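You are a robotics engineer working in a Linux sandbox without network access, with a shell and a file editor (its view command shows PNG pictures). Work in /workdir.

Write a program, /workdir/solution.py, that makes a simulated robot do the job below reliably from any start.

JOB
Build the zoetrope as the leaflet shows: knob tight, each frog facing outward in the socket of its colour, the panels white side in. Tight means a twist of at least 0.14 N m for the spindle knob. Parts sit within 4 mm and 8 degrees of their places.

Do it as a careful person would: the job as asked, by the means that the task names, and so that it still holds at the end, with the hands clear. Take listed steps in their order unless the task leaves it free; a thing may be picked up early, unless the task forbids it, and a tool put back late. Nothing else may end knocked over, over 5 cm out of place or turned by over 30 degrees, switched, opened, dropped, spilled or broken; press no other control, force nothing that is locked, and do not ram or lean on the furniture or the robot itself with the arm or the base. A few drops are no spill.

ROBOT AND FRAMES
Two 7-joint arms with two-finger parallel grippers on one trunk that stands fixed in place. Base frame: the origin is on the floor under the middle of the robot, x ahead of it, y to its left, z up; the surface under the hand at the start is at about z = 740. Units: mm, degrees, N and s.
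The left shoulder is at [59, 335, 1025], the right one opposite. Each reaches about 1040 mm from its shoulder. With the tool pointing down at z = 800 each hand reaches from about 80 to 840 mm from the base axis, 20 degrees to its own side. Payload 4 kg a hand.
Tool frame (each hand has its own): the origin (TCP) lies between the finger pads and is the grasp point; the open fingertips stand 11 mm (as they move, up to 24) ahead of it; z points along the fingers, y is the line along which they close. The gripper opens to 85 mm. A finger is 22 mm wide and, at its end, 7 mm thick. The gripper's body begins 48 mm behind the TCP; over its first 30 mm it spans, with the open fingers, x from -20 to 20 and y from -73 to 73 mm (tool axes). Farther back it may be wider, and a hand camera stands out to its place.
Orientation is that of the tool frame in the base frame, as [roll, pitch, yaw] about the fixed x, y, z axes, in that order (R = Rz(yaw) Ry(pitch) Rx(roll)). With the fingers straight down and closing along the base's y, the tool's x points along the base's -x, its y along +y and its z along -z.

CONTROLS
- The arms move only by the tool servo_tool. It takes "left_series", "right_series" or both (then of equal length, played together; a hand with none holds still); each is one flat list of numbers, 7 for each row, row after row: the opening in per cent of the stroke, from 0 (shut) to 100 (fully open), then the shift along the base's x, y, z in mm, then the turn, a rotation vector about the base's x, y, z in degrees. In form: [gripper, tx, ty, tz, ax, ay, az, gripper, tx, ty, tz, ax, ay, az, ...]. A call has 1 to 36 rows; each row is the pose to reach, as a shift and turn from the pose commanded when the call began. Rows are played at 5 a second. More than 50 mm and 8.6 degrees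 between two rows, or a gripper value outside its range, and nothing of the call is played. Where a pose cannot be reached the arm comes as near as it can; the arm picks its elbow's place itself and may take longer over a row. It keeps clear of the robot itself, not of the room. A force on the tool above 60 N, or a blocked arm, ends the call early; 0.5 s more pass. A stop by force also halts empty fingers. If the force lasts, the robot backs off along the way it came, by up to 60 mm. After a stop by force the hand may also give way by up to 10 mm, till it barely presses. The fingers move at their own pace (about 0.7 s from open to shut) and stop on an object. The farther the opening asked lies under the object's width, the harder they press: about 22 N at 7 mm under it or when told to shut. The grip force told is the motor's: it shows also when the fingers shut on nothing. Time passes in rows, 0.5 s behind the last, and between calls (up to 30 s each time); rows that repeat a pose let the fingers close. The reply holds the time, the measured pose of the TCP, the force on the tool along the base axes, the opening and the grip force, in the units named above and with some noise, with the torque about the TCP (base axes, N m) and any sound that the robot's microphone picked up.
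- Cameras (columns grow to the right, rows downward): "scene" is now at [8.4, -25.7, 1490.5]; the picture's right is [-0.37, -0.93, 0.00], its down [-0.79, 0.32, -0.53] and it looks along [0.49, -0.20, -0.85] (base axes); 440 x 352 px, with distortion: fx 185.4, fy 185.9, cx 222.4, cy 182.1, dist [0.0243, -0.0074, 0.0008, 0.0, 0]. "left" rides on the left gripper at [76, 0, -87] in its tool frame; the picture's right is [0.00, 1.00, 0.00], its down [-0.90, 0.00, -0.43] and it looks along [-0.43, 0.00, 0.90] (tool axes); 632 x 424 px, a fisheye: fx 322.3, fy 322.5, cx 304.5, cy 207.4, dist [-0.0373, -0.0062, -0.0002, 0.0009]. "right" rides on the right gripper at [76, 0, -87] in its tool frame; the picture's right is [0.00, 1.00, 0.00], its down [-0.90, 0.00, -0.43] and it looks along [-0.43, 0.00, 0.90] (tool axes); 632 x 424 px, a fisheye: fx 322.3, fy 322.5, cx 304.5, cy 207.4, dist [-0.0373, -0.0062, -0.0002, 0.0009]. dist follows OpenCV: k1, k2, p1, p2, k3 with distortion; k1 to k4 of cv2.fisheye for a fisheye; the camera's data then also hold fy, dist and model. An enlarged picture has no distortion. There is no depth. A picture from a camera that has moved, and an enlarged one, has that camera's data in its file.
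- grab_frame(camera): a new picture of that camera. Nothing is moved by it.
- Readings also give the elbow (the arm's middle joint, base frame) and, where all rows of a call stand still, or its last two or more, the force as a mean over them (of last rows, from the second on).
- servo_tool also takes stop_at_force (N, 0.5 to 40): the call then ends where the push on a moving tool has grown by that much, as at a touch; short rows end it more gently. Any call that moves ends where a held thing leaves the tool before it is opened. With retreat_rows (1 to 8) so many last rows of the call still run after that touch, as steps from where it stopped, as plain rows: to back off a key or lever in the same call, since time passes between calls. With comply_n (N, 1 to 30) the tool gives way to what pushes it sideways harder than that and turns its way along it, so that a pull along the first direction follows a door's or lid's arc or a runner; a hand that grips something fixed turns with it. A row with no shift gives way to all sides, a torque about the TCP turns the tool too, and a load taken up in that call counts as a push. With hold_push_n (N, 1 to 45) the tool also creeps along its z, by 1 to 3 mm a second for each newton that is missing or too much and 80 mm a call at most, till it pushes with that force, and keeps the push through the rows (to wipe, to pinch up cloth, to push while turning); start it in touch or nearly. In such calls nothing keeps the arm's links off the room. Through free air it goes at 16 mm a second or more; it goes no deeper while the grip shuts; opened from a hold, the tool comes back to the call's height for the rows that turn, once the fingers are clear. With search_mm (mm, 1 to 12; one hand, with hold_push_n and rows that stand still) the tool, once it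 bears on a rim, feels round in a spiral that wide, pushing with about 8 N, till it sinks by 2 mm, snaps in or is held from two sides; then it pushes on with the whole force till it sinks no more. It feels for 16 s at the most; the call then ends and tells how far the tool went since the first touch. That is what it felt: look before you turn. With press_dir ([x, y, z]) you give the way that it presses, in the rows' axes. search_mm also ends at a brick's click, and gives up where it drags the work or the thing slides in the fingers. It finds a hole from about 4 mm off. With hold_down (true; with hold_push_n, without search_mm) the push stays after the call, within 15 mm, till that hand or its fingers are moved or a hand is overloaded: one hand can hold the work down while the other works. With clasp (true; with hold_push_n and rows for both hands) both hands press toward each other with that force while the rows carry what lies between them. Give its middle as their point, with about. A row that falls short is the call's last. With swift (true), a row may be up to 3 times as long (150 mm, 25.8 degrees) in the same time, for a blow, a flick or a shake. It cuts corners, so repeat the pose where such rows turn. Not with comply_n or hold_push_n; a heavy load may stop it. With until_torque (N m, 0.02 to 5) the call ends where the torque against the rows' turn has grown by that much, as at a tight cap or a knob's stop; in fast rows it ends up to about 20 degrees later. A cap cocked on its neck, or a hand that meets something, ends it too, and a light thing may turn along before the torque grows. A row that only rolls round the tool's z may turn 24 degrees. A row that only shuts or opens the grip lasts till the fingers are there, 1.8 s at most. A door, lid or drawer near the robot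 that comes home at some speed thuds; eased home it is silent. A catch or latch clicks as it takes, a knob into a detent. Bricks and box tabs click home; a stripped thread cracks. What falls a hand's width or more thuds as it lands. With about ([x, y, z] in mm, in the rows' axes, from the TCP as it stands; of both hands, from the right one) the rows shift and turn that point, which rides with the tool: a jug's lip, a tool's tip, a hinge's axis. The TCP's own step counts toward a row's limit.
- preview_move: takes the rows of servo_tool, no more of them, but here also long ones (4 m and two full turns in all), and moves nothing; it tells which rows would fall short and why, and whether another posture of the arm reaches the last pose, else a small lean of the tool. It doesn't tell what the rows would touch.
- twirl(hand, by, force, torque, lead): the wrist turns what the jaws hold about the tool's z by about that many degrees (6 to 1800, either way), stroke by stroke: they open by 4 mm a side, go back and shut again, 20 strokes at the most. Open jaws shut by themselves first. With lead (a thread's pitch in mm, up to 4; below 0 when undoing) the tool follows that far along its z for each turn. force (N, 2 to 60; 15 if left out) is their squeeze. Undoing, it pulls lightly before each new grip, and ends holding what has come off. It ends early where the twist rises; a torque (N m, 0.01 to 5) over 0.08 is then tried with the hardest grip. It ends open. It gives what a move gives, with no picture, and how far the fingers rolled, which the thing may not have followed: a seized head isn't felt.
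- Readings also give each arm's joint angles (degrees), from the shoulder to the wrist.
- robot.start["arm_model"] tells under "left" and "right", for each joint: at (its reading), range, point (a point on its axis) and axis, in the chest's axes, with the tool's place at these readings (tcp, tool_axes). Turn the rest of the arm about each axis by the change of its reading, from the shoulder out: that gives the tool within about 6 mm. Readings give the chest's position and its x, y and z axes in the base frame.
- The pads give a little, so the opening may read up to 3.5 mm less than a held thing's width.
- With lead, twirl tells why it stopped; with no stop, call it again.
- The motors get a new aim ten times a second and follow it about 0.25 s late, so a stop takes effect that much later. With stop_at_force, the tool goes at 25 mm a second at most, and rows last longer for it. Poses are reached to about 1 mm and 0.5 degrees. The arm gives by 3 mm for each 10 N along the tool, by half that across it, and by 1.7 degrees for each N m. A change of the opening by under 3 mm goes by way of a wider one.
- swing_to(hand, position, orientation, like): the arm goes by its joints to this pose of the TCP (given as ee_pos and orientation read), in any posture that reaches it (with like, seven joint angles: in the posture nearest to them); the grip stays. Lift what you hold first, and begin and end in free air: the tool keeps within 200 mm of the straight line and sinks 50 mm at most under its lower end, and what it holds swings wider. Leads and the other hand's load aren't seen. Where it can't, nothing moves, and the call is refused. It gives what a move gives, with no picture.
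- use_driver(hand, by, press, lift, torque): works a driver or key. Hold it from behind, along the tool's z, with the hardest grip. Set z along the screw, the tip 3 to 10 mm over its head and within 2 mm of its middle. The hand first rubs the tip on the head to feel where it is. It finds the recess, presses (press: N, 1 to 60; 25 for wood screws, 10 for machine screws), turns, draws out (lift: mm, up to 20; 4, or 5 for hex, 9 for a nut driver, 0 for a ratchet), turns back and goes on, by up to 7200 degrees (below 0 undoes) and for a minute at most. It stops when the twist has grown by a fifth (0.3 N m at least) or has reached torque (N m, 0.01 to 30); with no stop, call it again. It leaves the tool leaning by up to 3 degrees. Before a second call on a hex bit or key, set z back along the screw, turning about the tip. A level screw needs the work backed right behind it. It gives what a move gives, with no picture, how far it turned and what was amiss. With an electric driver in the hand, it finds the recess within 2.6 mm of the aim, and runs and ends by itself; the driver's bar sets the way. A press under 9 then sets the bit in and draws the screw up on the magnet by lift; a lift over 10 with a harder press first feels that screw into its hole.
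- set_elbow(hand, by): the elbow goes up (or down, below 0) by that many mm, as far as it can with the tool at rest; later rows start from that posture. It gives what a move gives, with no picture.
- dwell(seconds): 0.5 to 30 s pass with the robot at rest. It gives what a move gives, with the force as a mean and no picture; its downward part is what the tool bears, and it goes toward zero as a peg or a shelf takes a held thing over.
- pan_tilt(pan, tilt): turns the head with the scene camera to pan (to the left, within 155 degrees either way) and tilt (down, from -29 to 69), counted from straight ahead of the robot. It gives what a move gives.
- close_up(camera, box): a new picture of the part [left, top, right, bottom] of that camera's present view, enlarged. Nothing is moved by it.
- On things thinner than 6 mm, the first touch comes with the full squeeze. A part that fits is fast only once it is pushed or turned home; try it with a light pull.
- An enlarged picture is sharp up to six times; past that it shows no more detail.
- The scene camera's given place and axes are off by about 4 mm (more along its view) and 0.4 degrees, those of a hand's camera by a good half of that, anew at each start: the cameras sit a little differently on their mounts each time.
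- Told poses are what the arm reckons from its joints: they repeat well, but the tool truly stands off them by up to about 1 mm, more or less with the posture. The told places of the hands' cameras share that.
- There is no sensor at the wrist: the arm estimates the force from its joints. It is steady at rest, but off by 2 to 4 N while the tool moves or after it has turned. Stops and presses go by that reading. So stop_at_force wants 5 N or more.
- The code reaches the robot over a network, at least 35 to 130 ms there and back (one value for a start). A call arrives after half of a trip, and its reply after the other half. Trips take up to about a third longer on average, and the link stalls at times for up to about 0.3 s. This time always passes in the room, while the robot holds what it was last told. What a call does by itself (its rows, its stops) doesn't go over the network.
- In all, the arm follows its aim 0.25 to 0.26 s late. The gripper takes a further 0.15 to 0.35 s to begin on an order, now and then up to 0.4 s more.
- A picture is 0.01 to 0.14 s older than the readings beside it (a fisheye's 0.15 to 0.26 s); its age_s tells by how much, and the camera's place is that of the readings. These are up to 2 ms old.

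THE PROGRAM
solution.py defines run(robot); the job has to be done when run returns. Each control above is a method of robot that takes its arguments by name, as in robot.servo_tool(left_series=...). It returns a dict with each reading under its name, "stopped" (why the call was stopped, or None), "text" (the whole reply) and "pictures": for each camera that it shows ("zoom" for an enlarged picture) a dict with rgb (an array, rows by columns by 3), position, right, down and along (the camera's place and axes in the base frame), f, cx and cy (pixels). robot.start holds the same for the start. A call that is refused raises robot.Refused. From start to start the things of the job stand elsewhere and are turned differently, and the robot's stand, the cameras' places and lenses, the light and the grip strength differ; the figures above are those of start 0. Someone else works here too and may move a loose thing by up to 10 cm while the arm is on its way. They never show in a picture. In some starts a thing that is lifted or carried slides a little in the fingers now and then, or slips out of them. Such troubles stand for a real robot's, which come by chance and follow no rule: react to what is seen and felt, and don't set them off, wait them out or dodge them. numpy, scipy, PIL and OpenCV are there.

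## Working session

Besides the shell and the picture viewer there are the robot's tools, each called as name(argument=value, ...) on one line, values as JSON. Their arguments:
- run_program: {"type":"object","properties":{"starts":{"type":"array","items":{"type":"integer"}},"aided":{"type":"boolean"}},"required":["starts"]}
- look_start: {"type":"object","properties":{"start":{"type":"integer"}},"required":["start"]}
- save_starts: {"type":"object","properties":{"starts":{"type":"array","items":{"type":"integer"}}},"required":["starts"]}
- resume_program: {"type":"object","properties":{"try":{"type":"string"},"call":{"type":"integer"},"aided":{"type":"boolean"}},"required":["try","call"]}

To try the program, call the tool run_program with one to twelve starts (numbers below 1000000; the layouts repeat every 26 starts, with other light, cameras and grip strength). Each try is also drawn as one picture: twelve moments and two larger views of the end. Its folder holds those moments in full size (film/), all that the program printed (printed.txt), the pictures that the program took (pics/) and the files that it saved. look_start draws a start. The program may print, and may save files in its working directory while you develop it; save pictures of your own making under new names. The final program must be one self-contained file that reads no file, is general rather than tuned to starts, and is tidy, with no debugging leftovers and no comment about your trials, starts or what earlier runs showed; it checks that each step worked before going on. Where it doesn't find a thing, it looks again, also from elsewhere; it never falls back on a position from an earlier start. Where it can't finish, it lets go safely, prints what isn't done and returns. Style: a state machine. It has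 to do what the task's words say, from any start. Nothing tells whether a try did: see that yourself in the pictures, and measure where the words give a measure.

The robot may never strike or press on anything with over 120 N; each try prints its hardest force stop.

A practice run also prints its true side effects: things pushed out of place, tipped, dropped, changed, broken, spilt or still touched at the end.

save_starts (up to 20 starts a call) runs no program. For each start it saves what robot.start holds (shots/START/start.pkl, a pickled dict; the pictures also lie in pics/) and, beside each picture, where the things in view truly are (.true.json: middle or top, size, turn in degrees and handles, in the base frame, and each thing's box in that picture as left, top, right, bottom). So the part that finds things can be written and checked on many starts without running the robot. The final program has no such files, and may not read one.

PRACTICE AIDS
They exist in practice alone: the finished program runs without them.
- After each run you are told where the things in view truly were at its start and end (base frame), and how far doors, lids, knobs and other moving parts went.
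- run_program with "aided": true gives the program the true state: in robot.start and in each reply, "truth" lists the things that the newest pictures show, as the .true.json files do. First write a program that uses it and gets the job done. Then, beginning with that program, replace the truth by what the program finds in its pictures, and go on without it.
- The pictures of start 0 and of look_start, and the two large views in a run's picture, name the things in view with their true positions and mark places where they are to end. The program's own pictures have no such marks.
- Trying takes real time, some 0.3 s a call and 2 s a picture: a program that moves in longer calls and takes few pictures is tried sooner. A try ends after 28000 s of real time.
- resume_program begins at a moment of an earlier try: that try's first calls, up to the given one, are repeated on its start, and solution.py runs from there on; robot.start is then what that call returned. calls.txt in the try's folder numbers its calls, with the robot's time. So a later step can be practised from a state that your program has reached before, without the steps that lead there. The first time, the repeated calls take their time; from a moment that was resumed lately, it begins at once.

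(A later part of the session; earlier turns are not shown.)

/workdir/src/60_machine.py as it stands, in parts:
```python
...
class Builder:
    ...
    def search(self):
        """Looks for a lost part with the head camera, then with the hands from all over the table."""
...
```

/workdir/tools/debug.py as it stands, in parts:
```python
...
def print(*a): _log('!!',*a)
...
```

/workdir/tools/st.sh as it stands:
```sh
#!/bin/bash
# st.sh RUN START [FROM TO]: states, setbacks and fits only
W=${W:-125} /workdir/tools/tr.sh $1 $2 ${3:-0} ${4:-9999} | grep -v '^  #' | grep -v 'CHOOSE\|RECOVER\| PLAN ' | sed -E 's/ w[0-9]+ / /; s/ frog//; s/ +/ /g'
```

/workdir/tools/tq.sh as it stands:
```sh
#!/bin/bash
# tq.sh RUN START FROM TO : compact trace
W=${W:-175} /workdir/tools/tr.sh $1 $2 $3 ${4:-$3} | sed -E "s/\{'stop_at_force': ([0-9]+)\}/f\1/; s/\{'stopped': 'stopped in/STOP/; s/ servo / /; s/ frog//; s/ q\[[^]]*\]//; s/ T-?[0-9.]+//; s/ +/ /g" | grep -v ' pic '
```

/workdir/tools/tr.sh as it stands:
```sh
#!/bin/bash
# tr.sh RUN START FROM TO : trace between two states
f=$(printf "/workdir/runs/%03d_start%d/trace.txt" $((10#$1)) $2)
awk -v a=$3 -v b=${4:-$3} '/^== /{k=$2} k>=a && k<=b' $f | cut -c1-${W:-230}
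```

```bash
cd /workdir; cat tools/debug.py; grep -l "left the tool" runs/*/trace.txt; for f in $(grep -l "left the tool" runs/*/trace.txt); do echo "### $f"; grep -B2 "left the tool" $f | cut -c1-330 | grep -v '^!!'; done; cat runs/022_start4/calls.txt | sed -n '490,494p' | cut -c1-600
```

```text
# ---- development-only tracing, left out of the final build
import time as _time, pickle as _pickle, os as _os, traceback as _tb, builtins as _bi
np.set_printoptions(precision=1,suppress=True,linewidth=200)
_LOG=None;MISREADINGS=()
def _log(*a):
    if _LOG: _bi.print(*a,file=_LOG,flush=True)
    else: _bi.print(*a)
def print(*a): _log('!!',*a)
def _pp(p): return 'None' if p is None else '[%.1f %.1f %.1f] y%.1f t%.1f'%(*p.p,p.yaw,p.tilt)
class _Trace:
    def __init__(s,robot):
        s._r=robot;s.start=dict(robot.start);s.Refused=robot.Refused;s.n=0;s.t0=_time.time();s.rec=[];s.t=0
        if 'arm_model' not in s.start: s.start['arm_model']=_ARM
        s.start.setdefault('pictures',{});s.start.pop('truth',None)
        s.rec.append(('start',{},s.strip(s.start)))
    def strip(s,r): return {**r,'pictures':{c:{k:v for k,v in p.items() if k!='rgb'} for c,p in r.get('pictures',{}).items()}}
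    def __getattr__(s,name):
        f=getattr(s._r,name)
        def g(**k):
            s.n+=1
            try: r=f(**k)
            except s.Refused as e:
                s.rec.append((name,k,str(e)));_log(f"  #{s.n} {name} REFUSED {e}");raise
            x=s.strip(r)
            if name not in('close_up','grab_frame'): x.pop('truth',None)
            s.rec.append((name,k,x));r.pop('truth',None);s.t=r.get('time',s.t)
            if name in('close_up','grab_frame'): _log(f"  #{s.n} pic {k.get('camera')}");return r
            if name=='dwell': return r
            if name=='preview_move':
                if 'short' in r['text']: _log(f"  #{s.n} preview {r['text'][:200]}")
                return r
            h=k.get('hand') or ('left' if 'left_series' in k else 'right')
            ex={a:(b[:90] if isinstance(b,str) else b) for a,b in r.items() if not a.startswith(('left_','right_','chest','head','stopped in')) and 'joints allow' not in a and a not in('text','truth','pictures','time') and b is not None}
            op={a:b for a,b in k.items() if not a.endswith('series') and a not in('hand','position','like','orientation','press_dir')}
            _log(f"  #{s.n} t{r['time']} {name[:5]} {h[0]} {r[h+'_ee_pos']} {r[h+'_orientation']} F{r[h+'_contact_force']} T{r[h+'_torque'][2]} w{r[h+'_grip_width']} q{[int(v) for v in r[h+'_joint angles']]} {op or ''} {ex or ''}".replace(', ',','))
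            return r
        return g
def _spy(name):
    f=globals()[name]
    def g(*a,**k):
        r=f(*a,**k)
        if name=='refit':
            pose,fr=a[1:3];axes=fr.R;_log('    refit m%.2f d%s r%s'%(r.merit,((r.pose@pose.inv())(fr.p)-fr.p)@axes,turn_vector(r.pose.R@pose.R.T)@axes),'tip',(r.pose.p-pose.p)@axes)
        else: _log('    %s m%.2f %s'%(name,r.merit,_pp(r.pose)))
        return r
    globals()[name]=g
for _n in('refit','mount_error'): _spy(_n)
def _P(p): return None if p is None else (p.R.tolist(),p.p.tolist())
def _U(p): return None if p is None else Pose(*p)
def _snap(b):
    plain=lambda o:{k:(v.item() if isinstance(v,np.generic) else v) for k,v in vars(o).items() if isinstance(v,(int,float,bool,np.generic,type(None))) and k not in('pose','part','held')}
    return dict(things={t.name:(_P(t.pose),plain(t)) for t in b.scene.things},me=plain(b),part=b.part and b.part.name,arm=b.arm.side,held=_P(b.held),
      plans=[(float(p.cost),p.arm.side,(_P(p.grasp.tool),)+tuple(float(v) for v in p.grasp[1:]),p.station,float(p.spin),p.way.name) for p in b.plans[:12]],
      cams={c.name:_P(c.error) for c in [b.rig.head]+[a.camera for a in b.arms]},open={a.side:float(a.opening) for a in b.arms},
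      casts={c.name:c.cast.tolist() for c in [b.rig.head]+[a.camera for a in b.arms]},racked={p.name:_P(p.rack_pose) for p in b.scene.panels})
def _restore(b,s):
    for t in b.scene.things:
        p,d=s['things'][t.name];t.pose=_U(p);vars(t).update(d)
        if t.name==s['part']: b.part=t
    vars(b).update(s['me']);b.arm=b.rig.arms[s['arm']];b.held=_U(s['held'])
    b.plans=[Plan(c,b.rig.arms[a],Grasp(_U(g[0]),*(g[1:]+(4.5,))[:4]),Way[d] if isinstance(d,str) else Way.DIRECT,st,sp) for c,a,g,st,sp,d in s['plans']]
    for c in [b.rig.head]+[a.camera for a in b.arms]: c.error=_U(s['cams'][c.name])
    for a in b.arms: a.opening=s['open'][a.side]
    for c in [b.rig.head]+[a.camera for a in b.arms]: c.cast=np.array(s.get('casts',{}).get(c.name,(1.11,1,.87)))
    for p,sl in zip(b.scene.panels,Rack.SLOTS): p.rack_pose=b.scene.rack.pose and b.scene.rack.pose@sl
class _Builder(Builder):
    snaps=[];events=[];stop=None
    def step(b,state):
        tr=b.rig.robot;b.snaps.append((state.name,tr.n,_snap(b)))
        _log(f"== {len(b.snaps)-1} {state.name} {b.part.name if b.part else ''} {b.arm.side} t{tr.t} w{_time.time()-tr.t0:.0f}",_pp(b.part.pose)+' m%.2f'%b.part.merit if b.part else '',
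             'c%.1f st%s spin%s'%(b.plans[0].cost,b.plans[0].station,b.plans[0].spin) if b.plans and state.name in('PICK','SPIN','INSERT') else '')
        if b.stop and b.stop(state): return State.DONE
        try: n=super().step(state)
        except Exception: _log(_tb.format_exc());b.events.append('CRASH '+state.name);return State.DONE
        if n is State.RECOVER: b.events.append(state.name[:4].lower()+':'+(b.part.name.replace(' frog','').replace('anel ','') if b.part else ''))
        if tr.t>_TMAX: b.events.append('TIMEOUT');return State.DONE
        return n
    def look_at_platter(b,arm):
        o=b.scene.platter.pose;super().look_at_platter(arm);n=b.scene.platter.pose;_log('    platter',_pp(n),'d',n.p-o.p,'%.1f'%wrap(n.yaw-o.yaw))
    def measure_foot(b,arm):
        super().measure_foot(arm);_log('    foot',_pp(b.scene.foot.pose))
    def twist(b,arm):
        r=super().twist(arm);_log('    twist %.2f grip %s'%(r,max(x[2].get(arm.side+'_finger_force',0) for x in b.rig.robot.rec[-30:] if isinstance(x[2],dict))));return r
_TMAX=2400;_RESUME=None;_STOP=None
def run(robot):
    global _LOG
    _LOG=open('trace.txt','w');tr=_Trace(robot);b=_Builder(tr)
    if _STOP: b.stop=lambda st:_STOP(b,st)
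    try:
        if _RESUME:
            _restore(b,_RESUME[2]);st=State[_RESUME[0]]
            while st is not State.DONE: st=b.step(st)
        else: b.run()
    finally: _pickle.dump(dict(rec=tr.rec,snaps=b.snaps,events=b.events),open('rec.pkl','wb'))
    _bi.print(sum(p.fitted for p in b.scene.parts),'fitted',' '.join(b.events)[:300])
_ARM={'left': {'at': [-7.93, 28.61, -38.62, 84.0, 18.15, 73.77, 147.64], 'range': [[-175.0, 175.0], [-126.0, 126.0], [-175.0, 175.0], [2.0, 145.0], [-175.0, 175.0], [-117.0, 117.0], [-175.0, 175.0]], 'point': [[60.0, 330.0, -128.4], [59.3, 335.3, 0.0], [158.2, 355.5, 184.7], [255.2, 364.0, 371.3], [421.4, 251.5, 314.8], [507.2, 196.9, 285.1], [507.0, 196.9, 117.6]], 'axis': [[0.0, 0.0, -1.0], [-0.138, 0.9904, 0.0], [0.4743, 0.0661, 0.8779], [0.4349, 0.8494, -0.2989], [0.8108, -0.5138, -0.2804], [0.5353, 0.8447, 0.0001], [-0.0007, 0.0006, -1.0]], 'slides': [False, False, False, False, False, False, False], 'tcp': [506.9, 197.0, -24.4], 'tool_axes': [[-1.0, 0.0, 0.0007], [0.0, 1.0, 0.0006], [-0.0007, 0.0006, -1.0]]}, 'right': {'at': [-25.84, 32.58, -65.46, 83.33, 29.63, 82.77, 140.15], 'range': [[-175.0, 175.0], [-126.0, 126.0], [-175.0, 175.0], [2.0, 145.0], [-175.0, 175.0], [-117.0, 117.0], [-175.0, 175.0]], 'point': [[60.0, -330.0, -128.4], [57.7, -334.8, 0.0], [156.9, -390.0, 177.3], [255.6, -434.8, 357.7], [411.3, -298.1, 334.9], [492.1, -230.7, 321.7], [492.2, -230.5, 154.2]], 'axis': [[0.0, 0.0, 1.0], [0.4358, 0.9, 0.0], [-0.4847, 0.2347, -0.8426], [-0.5088, 0.7079, 0.4899], [-0.7629, -0.6344, 0.1243], [-0.6395, 0.7688, -0.0009], [-0.0018, -0.0004, 1.0]], 'slides': [False, False, False, False, False, False, False], 'tcp': [492.5, -230.5, 12.2], 'tool_axes': [[-1.0, 0.0017, -0.0018], [0.0017, 1.0, 0.0004], [0.0018, 0.0004, -1.0]]}}
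runs/019_start20/trace.txt
runs/020_start20/trace.txt
runs/020_start4/trace.txt
runs/021_start23/trace.txt
runs/022_start23/trace.txt
runs/022_start4/trace.txt
runs/022_start5/trace.txt
### runs/019_start20/trace.txt
  #570 t1008.7 servo l [365.7,299.1,874.9] [179.4,0.1,-89.0] F[-0.9,-0.4,-0.8] T-0.04 w4.0 q[16,15,13,126,-5,39,89] {'stop_at_force': 20} 
== 154 CARRY panel 4 left t1008.7 w1117 [364.3 299.2 751.2] y0.8 t0.3 m0.89 
  #572 t1012.5 servo l [377.3,27.1,954.5] [179.9,0.0,-152.7] F[-3.6,2.0,-0.3] T-0.03 w0.0 q[39,23,-5,95,2,61,106]  {'stopped': 'stopped in row 17 (left hand): the held thing left the tool; the commanded pose is now the','heard': 'thud'}
### runs/020_start20/trace.txt
  #357 t707.0 servo r [250.1,176.6,831.7] [-179.8,-0.1,-19.4] F[-1.2,-0.8,-0.4] T0.12 w0.0 q[51,48,-32,82,28,57,-110] {'stop_at_force': 20} 
== 42 CARRY purple frog right t707.0 w1078 [249.1 176.5 751.0] y-19.2 t0.2 m0.97 
  #359 t707.8 servo r [250.0,176.5,831.3] [-179.9,-0.1,-19.4] F[-0.4,-0.8,0.6] T0.02 w0.0 q[51,48,-32,82,28,57,-110]  {'stopped': 'stopped in row 1 (right hand): the held thing left the tool; the commanded pose is now the'}
### runs/020_start4/trace.txt
  #65 t148.2 servo r [594.4,-386.4,807.7] [179.8,0.1,109.4] F[0.4,0.4,-3.8] T0.06 w31.9 q[-16,46,-18,85,17,50,102] {'stop_at_force': 20} 
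== 11 CARRY platter right t148.2 w284 [594.0 -386.6 752.0] y-2.9 t0.3 m0.92 
  #67 t151.6 servo r [579.5,-134.7,885.7] [180.0,-0.1,110.1] F[-2.1,5.0,1.8] T-0.1 w0.0 q[9,43,-20,76,15,63,78]  {'stopped': 'stopped in row 14 (right hand): the held thing left the tool; the commanded pose is now th','heard': 'thud'}
### runs/021_start23/trace.txt
== 6 HAND_OVER yellow frog left t91.8 w157 [404.3 -65.7 763.5] y2.2 t98.5 m0.87 
  #48 t98.6 servo l [470.6,89.0,1005.9] [179.7,20.1,90.1] F[0.1,1.6,-1.8] T0.31 w0.0 q[-17,29,-54,92,7,58,-124]  {'heard': 'thud,thud'}
  #50 t99.4 servo r [270.0,-550.2,1110.1] [-179.9,0.4,-45.3] F[0.9,-1.4,1.1] T0.21 w45.1 q[-47,0,0,95,0,85,1]  {'stopped': 'stopped in row 1 (left hand): the held thing left the tool; the commanded pose is now the '}
### runs/022_start23/trace.txt
  #124 t231.0 servo r [267.2,-438.6,801.5] [179.8,24.6,-0.1] F[-0.1,-0.6,-0.2] T-0.31 w27.8 q[-40,38,-30,123,30,52,-13] {'stop_at_force': 20} 
== 23 SET_ASIDE knob right t231.0 w312 [260.7 -438.4 750.6] y0.1 t0.1 m0.69 
  #126 t234.3 servo r [294.3,-444.8,859.9] [179.8,24.6,-0.1] F[1.3,-1.1,0.5] T-0.27 w0.0 q[-42,33,-34,115,24,64,-7]  {'stopped': 'stopped in row 9 (right hand): the held thing left the tool; the commanded pose is now the','heard': 'thud,thud'}
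### runs/022_start4/trace.txt
  #232 t555.1 servo l [569.6,457.9,810.4] [180.0,0.0,25.5] F[0.5,-0.6,-0.3] T-0.18 w27.5 q[-7,43,11,88,-10,49,-2] {'stop_at_force': 20} 
== 33 CARRY orange frog left t555.1 w622 [570.5 458.5 740.0] y-154.5 t0.1 m1.01 
  #234 t559.0 servo l [582.1,361.2,926.2] [-179.8,0.2,-10.5] F[2.7,-2.9,-0.5] T-0.08 w0.0 q[0,34,5,80,-2,64,16]  {'stopped': 'stopped in row 16 (left hand): the held thing left the tool; the commanded pose is now the','heard': 'thud'}
--
  #490 t990.9 servo l [387.2,333.3,811.3] [-180.0,0.0,-10.6] F[-0.1,0.4,-0.4] T0.09 w44.1 q[-36,37,-50,125,47,38,-37] {'stop_at_force': 8} 
  #491 t992.9 servo l [387.2,333.4,811.4] [-179.7,-0.1,-10.6] F[-0.1,0.9,-0.6] T0.04 w27.5 q[-36,36,-49,126,48,38,-37]  
  #492 t994.9 servo l [387.0,332.8,831.7] [-179.7,-0.1,-10.6] F[0.5,-1.1,1.2] T-0.01 w0.0 q[-38,34,-53,124,44,41,-34] {'stop_at_force': 20} {'stopped': 'stopped in row 5 (left hand): the held thing left the tool; the commanded pose is now the ','heard': 'thud'}
### runs/022_start5/trace.txt
  #579 t1200.9 servo r [325.3,158.4,874.6] [-178.3,-0.1,90.3] F[-1.5,1.7,-0.5] T-0.05 w4.0 q[33,55,-58,74,45,73,-1] {'stop_at_force': 20} 
== 98 CARRY panel 1 right t1200.9 w1520 [322.6 158.0 751.1] y0.2 t1.5 m0.89 
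  #581 t1204.8 servo r [373.7,-176.5,954.5] [-180.0,-0.3,83.3] F[0.2,-0.2,-0.7] T0.09 w0.0 q[-27,33,-79,110,35,67,18]  {'stopped': 'stopped in row 16 (right hand): the held thing left the tool; the commanded pose is now th','heard': 'thud'}
490 990.9 s servo_tool
491 992.9 s servo_tool
492 994.9 s servo_tool
493 996.7 s servo_tool
494 999.6 s servo_tool
```

View /workdir/runs/022_start23/film.png

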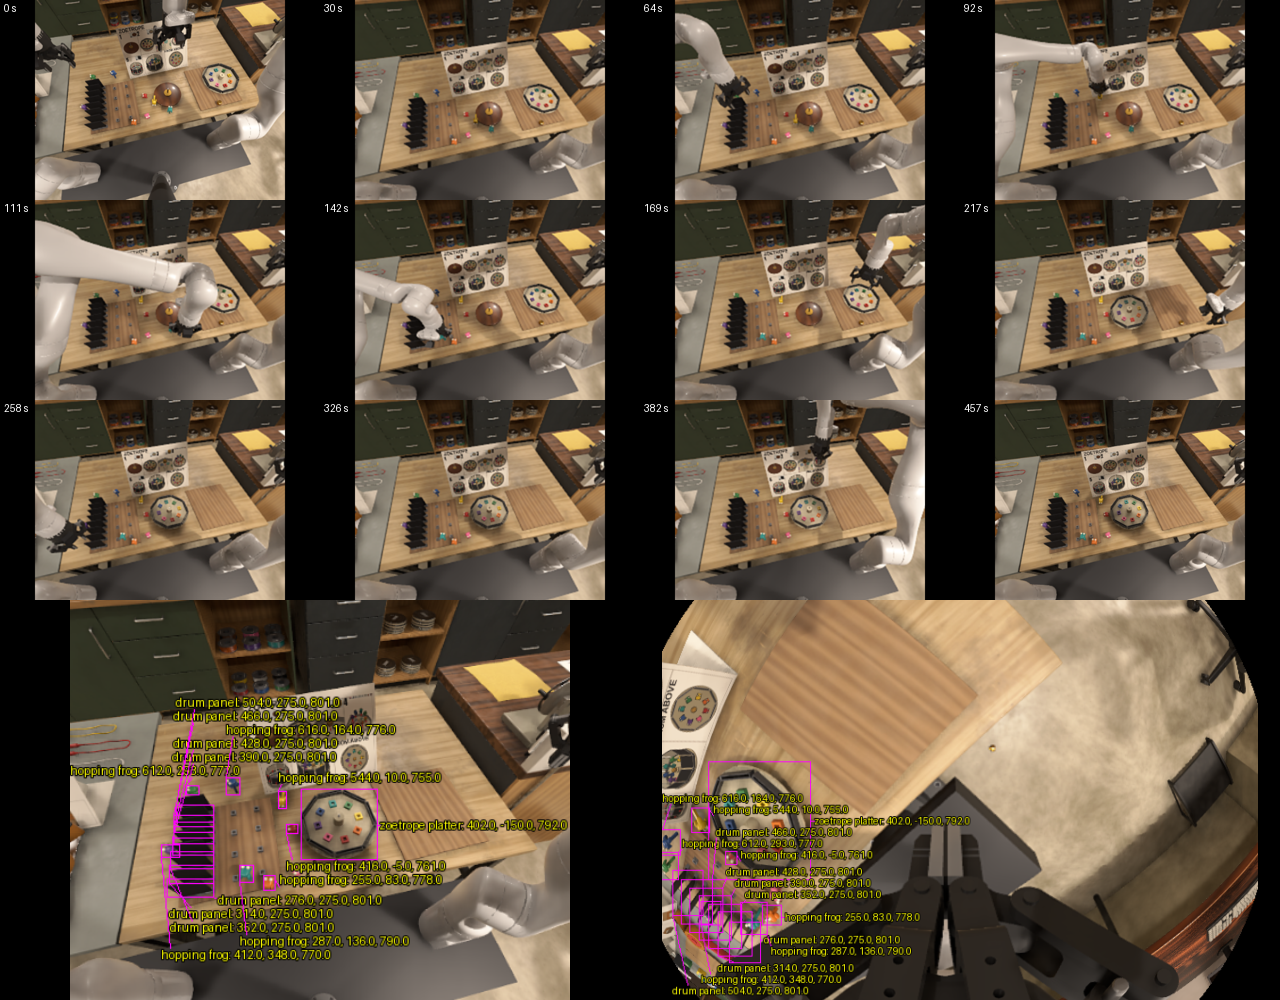

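```bash
cd /workdir; cat tools/slides.py; python3 - <<'P'
import glob,re
for f in sorted(glob.glob('runs/*/trace.txt'),key=lambda f:(int(f.split('start')[1].split('/')[0]),f)):
    L=open(f).read().split('\n');out=[];n=0;st='';part=''
    for i,l in enumerate(L):
        if l.startswith('=='):
            st=l.split()[2];part=' '.join(l.split()[3:5]).replace(' frog','').replace(' left','').replace(' right','')
            if st in('CARRY',): n+=1
        elif st in('CARRY','SET_ASIDE') and 'refit' in l:
            m=re.search(r'm(\S+) d\[(.*?)\] r\[(.*?)\]',l);d=[float(x) for x in m.group(2).split()];r=[float(x) for x in m.group(3).split()]
            if max(map(abs,d))>2.5 and float(m.group(1))>.55: out.append(f'{part}{d}r{max(map(abs,r)):.0f}')
        elif 'left the tool' in l and l.startswith('  #'): out.append('DROP '+part)
    if n>=4: print(f.split('/')[1],n,'; '.join(out)[:260])
P
```

```text
"""slides.py RUN: truth of the held part in the tool frame, per hold"""
from replay import *
import re
def holds(R):
    rd=dict(R.rec[0][2]);sn={};cur=None;out=[]
    for k,(name,n,s) in enumerate(R.snaps): sn[n+1]=(k,name,s)
    last={};st=None
    for i,x in enumerate(R.rec):
        if i in sn: st=sn[i]
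        if i==0 or not isinstance(x[2],dict): continue
        r=x[2]
        if x[0] not in('close_up','grab_frame','preview_move'):
            rd.update(r)
            if r.get('stopped') and 'left the tool' in r['stopped']: out.append(('DROP',st[0],st[1],st[2]['part'],rd['time'],rd[st[2]['arm']+'_ee_pos'],r.get('sound')))
        if x[0]=='close_up' and r.get('truth') and st[1] in('PICK','CARRY','SET_ASIDE','HAND_OVER') and st[2]['part']!='knob':
            a=x[1]['camera']
            if a=='scene': continue
            T=Pose(Rotation.from_euler('xyz',rd[a+'_orientation'],degrees=True).as_matrix(),rd[a+'_ee_pos'])
            kind=st[2]['part'].split()[0 if 'frog' not in st[2]['part'] else 1]
            c=[t for t in r['truth'] if kind in t['name']]
            if not c or not st[2]['held']: continue
            t=min(c,key=lambda t:norm(T.inv()(t['centre'])-(0,0,54*(kind=='panel'))))
            H=T@Pose(*st[2]['held']);exp=H(UP*t['size'][2]/2)
            out.append(('H',st[0],st[1],st[2]['part'],rd['time'],(t['centre']-exp)@T.R,t['tilt'],round(H.tilt),t['size']))
    return out
if __name__=='__main__':
  for d in sorted(glob.glob('/workdir/runs/%03d_*'%int(sys.argv[1]))):
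    s=int(d.split('start')[1]);seen=set();n=0
    for o in holds(Rep(int(sys.argv[1]),s)):
        if o[0]=='DROP': print(s,*o);continue
        if o[1] in seen: continue
        if norm(o[5])>3 or abs(o[6]-o[7])>2: print(s,*o);seen.add(o[1])
019_start0 20 panel 6[3.3, -0.1, -0.1]r2
020_start0 24 panel 7[-0.6, 0.2, -3.6]r5; panel 7[0.3, 0.4, 9.4]r2; panel 7[-0.1, 0.3, -4.9]r2; panel 8[-0.1, 0.5, -4.9]r4; panel 8[0.2, 0.1, 8.2]r0; panel 8[-0.4, -0.2, 3.4]r4; panel 8[0.2, 0.2, -4.8]r4
022_start1 20 
019_start3 24 
020_start4 11 DROP platter; blue[-0.2, 0.6, -3.2]r7
022_start4 18 DROP orange; pink[-0.3, 0.3, -3.1]r5; DROP blue; panel 4[-0.2, -0.0, 3.7]r1; panel 6[-0.3, 0.0, 6.2]r2
020_start5 6 
022_start5 20 DROP panel 1; panel 3[0.4, 0.0, -2.6]r0; panel 7[0.0, -0.3, 7.0]r0; panel 7[0.1, -0.2, -3.4]r0
016_start8 9 
022_start10 18 panel 1[0.2, -0.0, 7.1]r0; panel 2[-0.0, 0.3, 5.4]r1; panel 2[-0.0, 0.2, -5.5]r1; panel 6[-0.1, -0.6, 6.6]r0
022_start12 20 yellow[-0.3, -0.1, -2.7]r1
020_start15 22 panel 6[-0.6, 0.2, 2.6]r4; panel 6[-0.7, 0.1, 3.7]r5
022_start16 17 
022_start18 20 
019_start20 23 DROP panel 4; panel 1[3.1, -0.3, -0.1]r1; panel 2[2.7, -0.2, 0.0]r1
020_start20 9 DROP purple
022_start20 27 yellow[0.1, -0.2, 4.6]r1; yellow[0.0, -0.1, 4.4]r1; yellow[-0.0, -0.2, 3.7]r1; panel 2[0.0, -0.1, 10.9]r0
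020_start24 4 
021_start24 5 
022_start24 24 orange[-0.2, 0.0, 4.2]r10; orange[0.2, -0.1, -2.9]r11; orange[-0.1, -0.0, 4.4]r10; orange[-0.0, 0.0, -3.9]r13; orange[-0.2, -0.2, 4.0]r10; panel 7[0.0, 0.3, -4.6]r2; panel 7[0.1, 0.0, 3.9]r1; panel 7[0.0, -0.2, -2.6]r0
016_start34 10 
```

```bash
cd /workdir/tools; for r in 16 19 20 21 22; do echo run $r; timeout 500 python3 slides.py $r 2>&1 | cut -c1-150 | tail -32; done
```

```text
run 16
run 19
0 H 45 CARRY purple frog 565.9 [ 3.   0.1 -0.4] 1 1 [29.0, 35.0, 60.0]
0 H 60 CARRY blue frog 672.1 [ 3.5  0.2 -0.9] 0 0 [29.0, 34.0, 72.0]
0 H 67 CARRY pink frog 719.4 [-38.3  44.9  64.3] 0 0 [29.0, 35.0, 60.0]
0 H 183 CARRY panel 2 1222.2 [ 2.8 -0.3 -1.7] 1 1 [76.0, 4.0, 100.0]
0 H 186 CARRY panel 2 1238.6 [ 4.3  0.6 -2.1] 5 0 [76.0, 4.0, 100.0]
0 H 212 CARRY panel 5 1397.8 [ 6.5 -0.6 -2. ] 9 0 [76.0, 4.0, 100.0]
0 H 223 CARRY panel 6 1485.0 [ 6.9 -1.2 -2.2] 10 0 [76.0, 4.0, 100.0]
1 H 11 CARRY platter 151.6 [  1.3   0.6 -10.1] 1 0 [238.0, 238.0, 40.0]
20 H 6 CARRY platter 92.7 [0.5 0.3 4.9] 0 0 [238.0, 238.0, 40.0]
20 H 32 CARRY yellow frog 487.0 [-2.2  0.8  3.3] 2 1 [29.0, 32.0, 65.0]
20 H 60 CARRY pink frog 672.8 [19.3 46.5 71.9] 0 0 [29.0, 35.0, 60.0]
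20 H 84 CARRY red frog 815.6 [ 1.7  1.  -3.2] 2 0 [29.0, 33.0, 43.0]
20 DROP 154 CARRY panel 4 1012.5 [377.3, 27.1, 954.5] None
20 H 170 CARRY panel 6 1093.8 [-0.2  0.3  8.4] 0 0 [76.0, 4.0, 100.0]
20 H 173 CARRY panel 6 1122.9 [-2.4  0.2  7.4] 0 0 [76.0, 4.0, 100.0]
20 H 176 CARRY panel 6 1150.2 [-9.7 -0.4  5.1] 7 0 [76.0, 4.0, 100.0]
20 H 190 CARRY panel 8 1247.6 [73.4 48.5 72.1] 2 0 [76.0, 4.0, 100.0]
20 H 204 CARRY panel 1 1342.3 [ 2.9 -1.1 -2.3] 0 0 [76.0, 4.0, 100.0]
20 H 211 CARRY panel 2 1411.7 [ 0.5  0.5 13.8] 0 0 [76.0, 4.0, 100.0]
20 H 214 CARRY panel 2 1440.5 [ 0.1 -1.6 13.2] 2 0 [76.0, 4.0, 100.0]
20 H 217 CARRY panel 2 1469.3 [-1.  -0.8 13. ] 0 0 [76.0, 4.0, 100.0]
20 H 220 SET_ASIDE panel 2 1500.6 [-4.5  0.1 12.7] 1 1 [76.0, 4.0, 100.0]
3 H 28 CARRY pink frog 458.8 [18.5 46.9 72.4] 0 0 [29.0, 33.0, 43.0]
3 H 35 CARRY purple frog 498.6 [ 2.7 -0.7 -1.4] 1 0 [29.0, 35.0, 60.0]
3 H 69 CARRY orange frog 691.1 [-2.1 -1.2  2.5] 3 0 [29.0, 32.0, 53.0]
3 H 72 CARRY orange frog 719.8 [-2.1  0.2  4.5] 5 0 [29.0, 32.0, 53.0]
3 H 75 CARRY orange frog 733.0 [-1.9 -0.6  3.5] 4 0 [29.0, 32.0, 53.0]
3 H 78 CARRY orange frog 761.1 [-2.9 -0.4  4.3] 7 0 [29.0, 32.0, 53.0]
3 H 81 SET_ASIDE orange frog 792.2 [-4.4  0.5  3.4] 8 1 [29.0, 32.0, 53.0]
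3 H 88 CARRY teal frog 854.4 [ 2.5 -2.2  1.7] 6 0 [29.0, 33.0, 79.0]
3 H 217 CARRY panel 8 1417.0 [ 54.4 -51.4  88.7] 0 0 [76.0, 4.0, 100.0]
run 20
0 H 28 CARRY pink frog 497.5 [-36.4 -45.   65.2] 0 0 [29.0, 33.0, 43.0]
0 H 135 CARRY panel 7 1156.4 [ 8.   1.1 -2.8] 7 0 [76.0, 4.0, 100.0]
0 H 138 CARRY panel 7 1174.3 [ 4.5  1.3 -2.2] 3 0 [76.0, 4.0, 100.0]
0 H 141 SET_ASIDE panel 7 1196.3 [ 4.6  0.3 -3.1] 3 0 [76.0, 4.0, 100.0]
0 H 146 CARRY panel 8 1225.0 [-90.1  51.3  50.5] 0 0 [76.0, 4.0, 100.0]
0 H 149 CARRY panel 8 1242.9 [-93.8  51.   44.8] 0 0 [76.0, 4.0, 100.0]
0 H 152 CARRY panel 8 1260.4 [-91.6  51.4  46.9] 0 0 [76.0, 4.0, 100.0]
0 H 155 SET_ASIDE panel 8 1283.3 [ -5.5 -39.5  15.1] 14 0 [76.0, 4.0, 100.0]
0 H 157 CARRY panel 8 1295.9 [-95.2  51.3  42.2] 0 0 [76.0, 4.0, 100.0]
15 H 21 CARRY pink frog 418.8 [-48.8 116.2 109. ] 0 0 [29.0, 32.0, 75.0]
15 H 135 CARRY panel 6 1112.1 [ 6.4 -0.1 -1.9] 5 0 [76.0, 4.0, 100.0]
15 H 146 CARRY panel 8 1179.3 [-90.2 -51.3  50.1] 0 0 [76.0, 4.0, 100.0]
20 H 28 CARRY pink frog 614.5 [65.4 66.9 70.9] 0 0 [29.0, 32.0, 53.0]
20 DROP 42 CARRY purple frog 707.8 [250.0, 176.5, 831.3] None
24 H 33 CARRY pink frog 495.2 [-19.3 -47.7  71.8] 0 0 [29.0, 33.0, 43.0]
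4 DROP 11 CARRY platter 151.6 [579.5, -134.7, 885.7] None
4 H 68 CARRY blue frog 859.8 [-1.1  0.9  3.2] 2 0 [29.0, 34.0, 72.0]
4 H 71 CARRY blue frog 879.5 [2.6 0.4 5.8] 13 0 [29.0, 34.0, 72.0]
5 H 38 CARRY purple frog 636.3 [ 2.9 -0.6 -0.8] 0 0 [29.0, 35.0, 60.0]
5 H 54 CARRY pink frog 766.6 [ 22.4 -45.8  71.9] 0 0 [29.0, 35.0, 60.0]
run 21
1 H 9 HAND_OVER teal frog 120.0 [ 11.   35.6 116.8] 44 83 [29.0, 33.0, 79.0]
18 H 12 HAND_OVER blue frog 139.1 [  9.8  35.1 114.1] 44 150 [29.0, 34.0, 72.0]
23 DROP 6 HAND_OVER yellow frog 99.4 [470.9, 88.8, 1005.7] None
23 H 13 HAND_OVER yellow frog 162.6 [-20.2  35.4 107.4] 38 48 [29.0, 32.0, 65.0]
24 H 12 HAND_OVER orange frog 162.5 [-19.2  33.2 100.9] 40 34 [29.0, 32.0, 53.0]
24 H 28 HAND_OVER green frog 318.5 [-15.1  34.6 117.2] 70 159 [29.0, 32.0, 75.0]
24 H 35 HAND_OVER teal frog 409.8 [  9.5  35.8 115.5] 70 20 [29.0, 33.0, 79.0]
24 H 42 HAND_OVER purple frog 495.7 [ 14.3  34.3 110.7] 44 30 [29.0, 35.0, 60.0]
4 H 12 HAND_OVER pink frog 125.0 [ 194.6    7.8 -128.8] 0 104 [29.0, 33.0, 79.0]
4 H 13 CARRY pink frog 149.3 [-211.4   25.3  -47.6] 0 89 [29.0, 32.0, 65.0]
4 H 14 SET_ASIDE pink frog 165.4 [ 93.2 -57.8  44.4] 0 0 [29.0, 33.0, 79.0]
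5 H 6 HAND_OVER red frog 119.9 [-2.8 35.  85. ] 89 103 [29.0, 33.0, 43.0]
run 22
20 H 38 CARRY yellow frog 686.8 [-0.5  0.1  5.9] 1 0 [29.0, 32.0, 65.0]
20 H 41 CARRY yellow frog 738.8 [-0.8  0.5  6.4] 0 0 [29.0, 32.0, 65.0]
20 H 44 SET_ASIDE yellow frog 794.3 [0.1 0.2 5. ] 3 0 [29.0, 32.0, 65.0]
20 H 103 CARRY panel 2 1173.3 [ 0.9 -0.  10.7] 0 0 [76.0, 4.0, 100.0]
20 H 154 SET_ASIDE panel 8 1459.4 [-303.4  -47.7   79.1] 2 0 [76.0, 4.0, 100.0]
20 H 167 SET_ASIDE panel 8 1496.9 [-303.5  -49.    75.5] 2 0 [76.0, 4.0, 100.0]
23 H 16 CARRY platter 194.0 [ 2.6  0.1 17.7] 1 1 [238.0, 238.0, 40.0]
23 DROP 23 SET_ASIDE knob 234.3 [294.3, -444.8, 859.9] None
24 H 51 CARRY pink frog 642.2 [-17.8 -47.5  72.7] 0 0 [29.0, 33.0, 43.0]
24 H 65 HAND_OVER orange frog 752.1 [-22.   35.7 105.5] 69 160 [29.0, 32.0, 53.0]
24 H 69 CARRY orange frog 849.7 [-0.4 -0.2 -3.9] 11 0 [29.0, 32.0, 53.0]
24 H 72 CARRY orange frog 914.5 [ 0.5  0.2 -5.3] 14 0 [29.0, 32.0, 53.0]
24 H 100 HAND_OVER green frog 1106.1 [-18.7  34.9 116.6] 44 45 [29.0, 32.0, 75.0]
24 H 108 HAND_OVER purple frog 1209.6 [ 13.6  35.6 110.3] 44 30 [29.0, 35.0, 60.0]
24 H 116 HAND_OVER teal frog 1307.6 [-12.7  35.5 113.8] 70 159 [29.0, 33.0, 79.0]
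24 H 176 CARRY panel 7 1802.2 [ 3.1 -0.4 -2.7] 3 0 [76.0, 4.0, 100.0]
24 H 183 CARRY panel 8 1851.2 [-58.7 -49.5  84.9] 0 0 [76.0, 4.0, 100.0]
4 DROP 33 CARRY orange frog 559.0 [582.1, 361.2, 926.2] None
4 H 56 CARRY orange frog 742.2 [1.1 0.7 0.5] 7 0 [29.0, 32.0, 53.0]
4 H 70 HAND_OVER pink frog 836.5 [141.2 -62.4  -7.4] 0 104 [29.0, 35.0, 60.0]
4 H 71 CARRY pink frog 877.4 [-19.2  45.6  72. ] 0 0 [29.0, 35.0, 60.0]
4 DROP 84 PICK blue frog 994.9 [387.0, 332.8, 831.7] None
4 H 119 CARRY panel 4 1353.6 [-0.8 -0.4  3.6] 1 0 [76.0, 4.0, 100.0]
4 H 133 CARRY panel 6 1449.7 [-0.8 -0.1  6.1] 1 0 [76.0, 4.0, 100.0]
4 H 140 CARRY panel 7 1518.3 [-0.7  0.6  3. ] 3 0 [76.0, 4.0, 100.0]
4 H 149 CARRY panel 8 1582.5 [-75.4 -50.9  72.1] 0 0 [76.0, 4.0, 100.0]
5 H 31 CARRY pink frog 602.5 [  -5.9 -127.8  129.3] 0 0 [29.0, 35.0, 60.0]
5 H 34 CARRY pink frog 670.6 [  -9.7 -127.6  130.3] 0 0 [29.0, 35.0, 60.0]
5 H 62 HAND_OVER red frog 917.4 [-9.  34.9 87.4] 89 67 [29.0, 33.0, 43.0]
5 DROP 98 CARRY panel 1 1204.8 [373.7, -176.5, 954.5] None
5 H 140 CARRY panel 7 1483.8 [2.1 0.8 8.2] 1 0 [76.0, 4.0, 100.0]
5 H 150 CARRY panel 8 1539.0 [-57.3 -49.1  85.2] 2 0 [76.0, 4.0, 100.0]
```

```bash
cd /workdir; W=200 tools/tq.sh 22 20 37 40 | head -70; W=160 tools/st.sh 22 20 143 170 | head -40
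```

```text
== 37 RECOVER yellow right t683.5 w760 [366.1 -131.6 783.5] y-161.9 t0.2 m0.90 
 #365 t685.4 r [365.1,-132.4,907.2] [-179.7,0.5,18.2] F[1.3,1.3,-1.3] w26.7 
== 38 CARRY yellow right t685.4 w762 [366.1 -131.6 783.5] y-161.9 t0.2 m0.90 
 #367 t686.8 r [364.0,-131.0,906.7] [-179.7,0.5,18.2] F[0.1,1.9,-1.2] w26.7 
 platter [427.5 -110.5 772.4] y108.9 t0.0 d [-0.3 0.2 -0.1] 0.9
 refit m0.98 d[ 0.1 -0.2 4.6] r[-0.1 0.1 0.6] tip [ 0.2 -0.1 4.6]
 #370 t689.4 r [365.1,-132.6,866.2] [-179.9,0.6,19.5] F[-0.8,-0.9,-1.0] w26.7 
 platter [427.5 -110.1 772.0] y108.9 t0.0 d [ 0. 0.4 -0.4] 0.0
 refit m0.90 d[-0.1 -0.4 0.4] r[-0.1 -0.9 0.3] tip [-0.8 -0.3 0.4]
 #373 t693.1 r [363.7,-132.7,857.7] [-179.8,-0.1,20.0] F[0.3,0.5,-1.1] w26.7 
== 39 INSERT yellow right t693.1 w777 [364.8 -132.3 803.8] y-161.5 t0.9 m0.90 c0.0 st2 spin0.0
 #374 t694.0 r [364.6,-131.8,854.7] [-179.8,-0.1,20.0] F[-0.2,0.2,0.3] w26.7 f7 
 #375 t695.0 r [365.5,-132.9,851.8] [-179.4,-0.3,19.5] F[0.4,1.0,-0.1] w26.7 f7 
 #376 t698.6 r [364.9,-132.6,840.6] [-179.6,-0.8,20.0] F[-1.2,-0.5,0.6] w26.7 f7 STOP row 15 (right hand): the force on the
 refit m0.96 d[ 0. 0. -4.9] r[ 0. 0.4 -0. ] tip [ 0.3 0. -4.9]
 #378 t701.0 r [364.5,-132.7,851.5] [-179.6,-0.7,20.0] F[1.1,-1.1,0.0] w26.7 f20 
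 #379 t701.8 r [365.3,-131.9,849.4] [-179.9,0.4,20.0] F[0.0,0.3,0.2] w26.7 f7 
 #380 t702.5 r [365.4,-132.0,847.3] [-179.8,0.4,20.0] F[-0.2,0.3,0.0] w26.7 f7 
 #381 t705.3 r [365.8,-130.9,841.0] [-179.5,0.0,20.0] F[0.8,0.2,1.4] w26.7 f7 STOP row 11 (right hand): the force on the to
 #382 t706.9 r [366.0,-131.7,840.6] [-179.5,0.0,20.0] F[-0.2,-0.1,1.2] w26.7 f7 STOP row 5 (right hand): the force on the t
 refit m0.95 d[-0. 0.1 -0.5] r[ 0. 0.3 -0. ] tip [ 0.3 0. -0.5]
 #384 t709.1 r [365.5,-132.1,850.3] [-179.4,0.1,20.0] F[-0.1,-0.1,1.0] w26.7 f20 
 #385 t710.1 r [364.5,-132.3,850.2] [-179.9,0.1,19.5] F[3.1,0.6,2.7] w26.7 f7 
 #386 t711.0 r [365.0,-132.3,849.4] [-179.8,0.3,20.1] F[1.5,0.9,5.5] w26.7 f7 
 #387 t713.6 r [363.0,-132.9,841.7] [-179.8,0.7,20.0] F[0.6,-1.4,2.9] w26.7 f7 STOP row 10 (right hand): the force on the to
 #388 t715.5 r [363.6,-132.6,841.4] [-179.7,0.6,20.0] F[0.9,2.2,1.2] w26.7 f7 STOP row 7 (right hand): the force on the tool
 refit m0.91 d[0. 0.2 0.2] r[ 0.1 0.1 -0. ] tip [0.1 0.1 0.2]
 #390 t719.0 r [362.1,-133.3,850.4] [-179.8,0.8,20.0] F[0.2,0.1,0.0] w26.7 f20 
 #391 t720.0 r [364.3,-130.9,850.1] [-179.8,1.0,20.0] F[-1.8,-0.9,0.1] w26.7 f7 
 #392 t720.9 r [364.5,-130.4,846.7] [-179.7,0.4,19.5] F[0.1,-0.8,-0.7] w26.7 f7 
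 #393 t723.6 r [364.4,-130.6,841.6] [-179.7,0.3,19.5] F[0.4,0.7,1.6] w26.7 f7 STOP row 10 (right hand): the force on the to
 #394 t725.2 r [364.5,-130.5,841.6] [-179.7,0.3,19.5] F[-0.4,-0.7,1.6] w26.7 f7 STOP row 5 (right hand): the force on the t
 refit m0.95 d[0. 0.1 0.4] r[ 0.1 0.6 -0. ] tip [0.5 0. 0.3]
 #396 t727.2 r [364.8,-131.1,850.8] [-179.6,0.3,19.5] F[0.5,0.7,0.3] w26.7 f20 
 #397 t728.0 r [364.9,-132.1,850.8] [-179.8,1.0,20.0] F[0.3,0.4,2.0] w26.7 f7 
 #398 t728.9 r [365.1,-133.4,846.9] [179.8,1.1,20.1] F[0.7,0.2,-0.3] w26.7 f7 
 #399 t731.6 r [365.9,-132.6,841.4] [180.0,1.6,19.5] F[0.4,0.2,1.7] w26.7 f7 STOP row 11 (right hand): the force on the tool
 #400 t733.4 r [365.0,-132.8,841.6] [179.9,0.9,19.5] F[0.2,0.5,2.2] w26.7 f7 STOP row 6 (right hand): the force on the tool 
 refit m0.94 d[0. 0.1 0.4] r[ 0.1 0.4 -0.1] tip [0.3 0. 0.4]
 #402 t735.6 r [365.2,-133.7,851.5] [-179.8,1.4,20.0] F[0.1,-1.4,-0.8] w26.7 f20 
!! insert: the yellow ended 6 mm above its seat
== 40 RECOVER yellow right t735.6 w834 [366.1 -132.4 783.7] y-161.3 t0.7 m0.90 
 #403 t737.6 r [365.1,-133.2,908.0] [-179.8,1.4,19.9] F[0.3,-0.4,-1.0] w26.7 
== 143 RELEASE panel 3 left t1425.9 [524.6 -153.9 777.8] y155.9 t0.3 m0.89 
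 platter [428.0 -110.2 772.0] y110.8 t0.0 d [ 0.1 0.3 -0.1] -0.2
 refit m0.66 d[-0.8 -0.2 4.1] r[-0.5 0.2 0.3] tip [-0.5 0.7 4.1]
== 145 LOCATE panel 8 left t1431.1 [517.1 301.3 751.0] y1.0 t0.0 m0.00 
 refit m0.89 d[ 0.7 -0.6 -0.6] r[ 0.4 0. -0.2] tip [ 0.7 0. -0.6]
== 147 PICK panel 8 left t1436.1 [517.8 301.3 751.3] y0.8 t0.4 m0.89 c5.4 st4 spin0.0
 refit m0.54 d[ 0.3 -0.1 -0. ] r[ 0.1 -0.3 0. ] tip [-0.2 -0.3 -0. ]
== 148 CARRY panel 8 left t1448.0 [517.5 301.1 751.3] y0.8 t0.2 m0.89 
!! carry: the left arm finds no way
== 150 CARRY panel 8 left t1453.2 [517.5 301.1 751.3] y0.8 t0.2 m0.89 
!! carry: the left arm finds no way
== 152 CARRY panel 8 left t1454.4 [517.5 301.1 751.3] y0.8 t0.2 m0.89 
!! carry: the left arm finds no way
== 154 SET_ASIDE panel 8 left t1455.5 [517.5 301.1 751.3] y0.8 t0.2 m0.89 
 refit m0.83 d[ 0. 0.2 -0.4] r[0. 0.1 0.2] tip [ 0.2 0.2 -0.4]
== 156 LOCATE panel 8 left t1469.7 [517.8 301.5 751.7] y1.1 t0.2 m0.89 
 refit m0.88 d[-0.3 -0.7 -0.9] r[-0.3 0.2 0.2] tip [-0.5 -1.1 -0.9]
== 158 PICK panel 8 left t1473.0 [517.3 300.4 751.1] y1.2 t0.2 m0.88 c5.4 st4 spin0.0
 refit m0.64 d[ 0.1 0.2 -0. ] r[ 0.1 -0. 0.3] tip [ 0.1 0. -0. ]
== 159 CARRY panel 8 left t1484.7 [517.3 300.4 751.1] y0.9 t0.3 m0.88 
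!! carry: the left arm finds no way
== 161 CARRY panel 8 left t1489.9 [517.3 300.4 751.1] y0.9 t0.3 m0.88 
!! carry: the left arm finds no way
== 163 CARRY panel 8 left t1491.0 [517.3 300.4 751.1] y0.9 t0.3 m0.88 
!! carry: the left arm finds no way
== 165 CARRY panel 8 left t1492.1 [517.3 300.4 751.1] y0.9 t0.3 m0.88 
!! carry: the left arm finds no way
== 167 SET_ASIDE panel 8 left t1493.1 [517.3 300.4 751.1] y0.9 t0.3 m0.88 
 refit m0.92 d[0. 0.3 0. ] r[-0. -0. 0.4] tip [-0. 0.3 0. ]
== 169 INSPECT left t1507.6 
 refit m1.03 d[-0.1 -0.4 0.2] r[ 1.3 -0.5 0.2] tip [-0.4 -1. 0.2]
 refit m0.95 d[-0. 0.2 -0.3] r[ 0.6 -0.3 1. ] tip [-0.2 -0.2 -0.3]
 refit m0.97 d[ 0.1 0. -1.1] r[-0.7 0.4 0.4] tip [ 0.5 0.6 -1.1]
 refit m0.90 d[-0.5 0.6 1.1] r[-1. -0.3 0. ] tip [-0.8 1.6 1.1]
 refit m0.96 d[0. 0.8 0.4] r[-0.8 1. 0.3] tip [1.2 1.7 0.4]
 refit m1.02 d[ 0.3 0.4 -1.3] r[0.1 0.3 0.2] tip [ 0.6 0.3 -1.3]
 refit m0.98 d[ 0.4 -0.1 -0.8] r[-0.1 0.5 -0. ] tip [ 0.8 -0. -0.8]
 refit m0.99 d[ 0.4 -0.6 0.1] r[ 0.8 0.1 -0.4] tip [ 0.5 -1.1 0.1]
 refit m0.78 d[ 0. 0.4 -1.4] r[ 0.6 -1. -0.2] tip [-1.5 -0.5 -1.4]
 refit m0.79 d[-0.3 0.1 -0. ] r[-0.4 0.7 -0.2] tip [ 0.7 0.7 -0. ]
```

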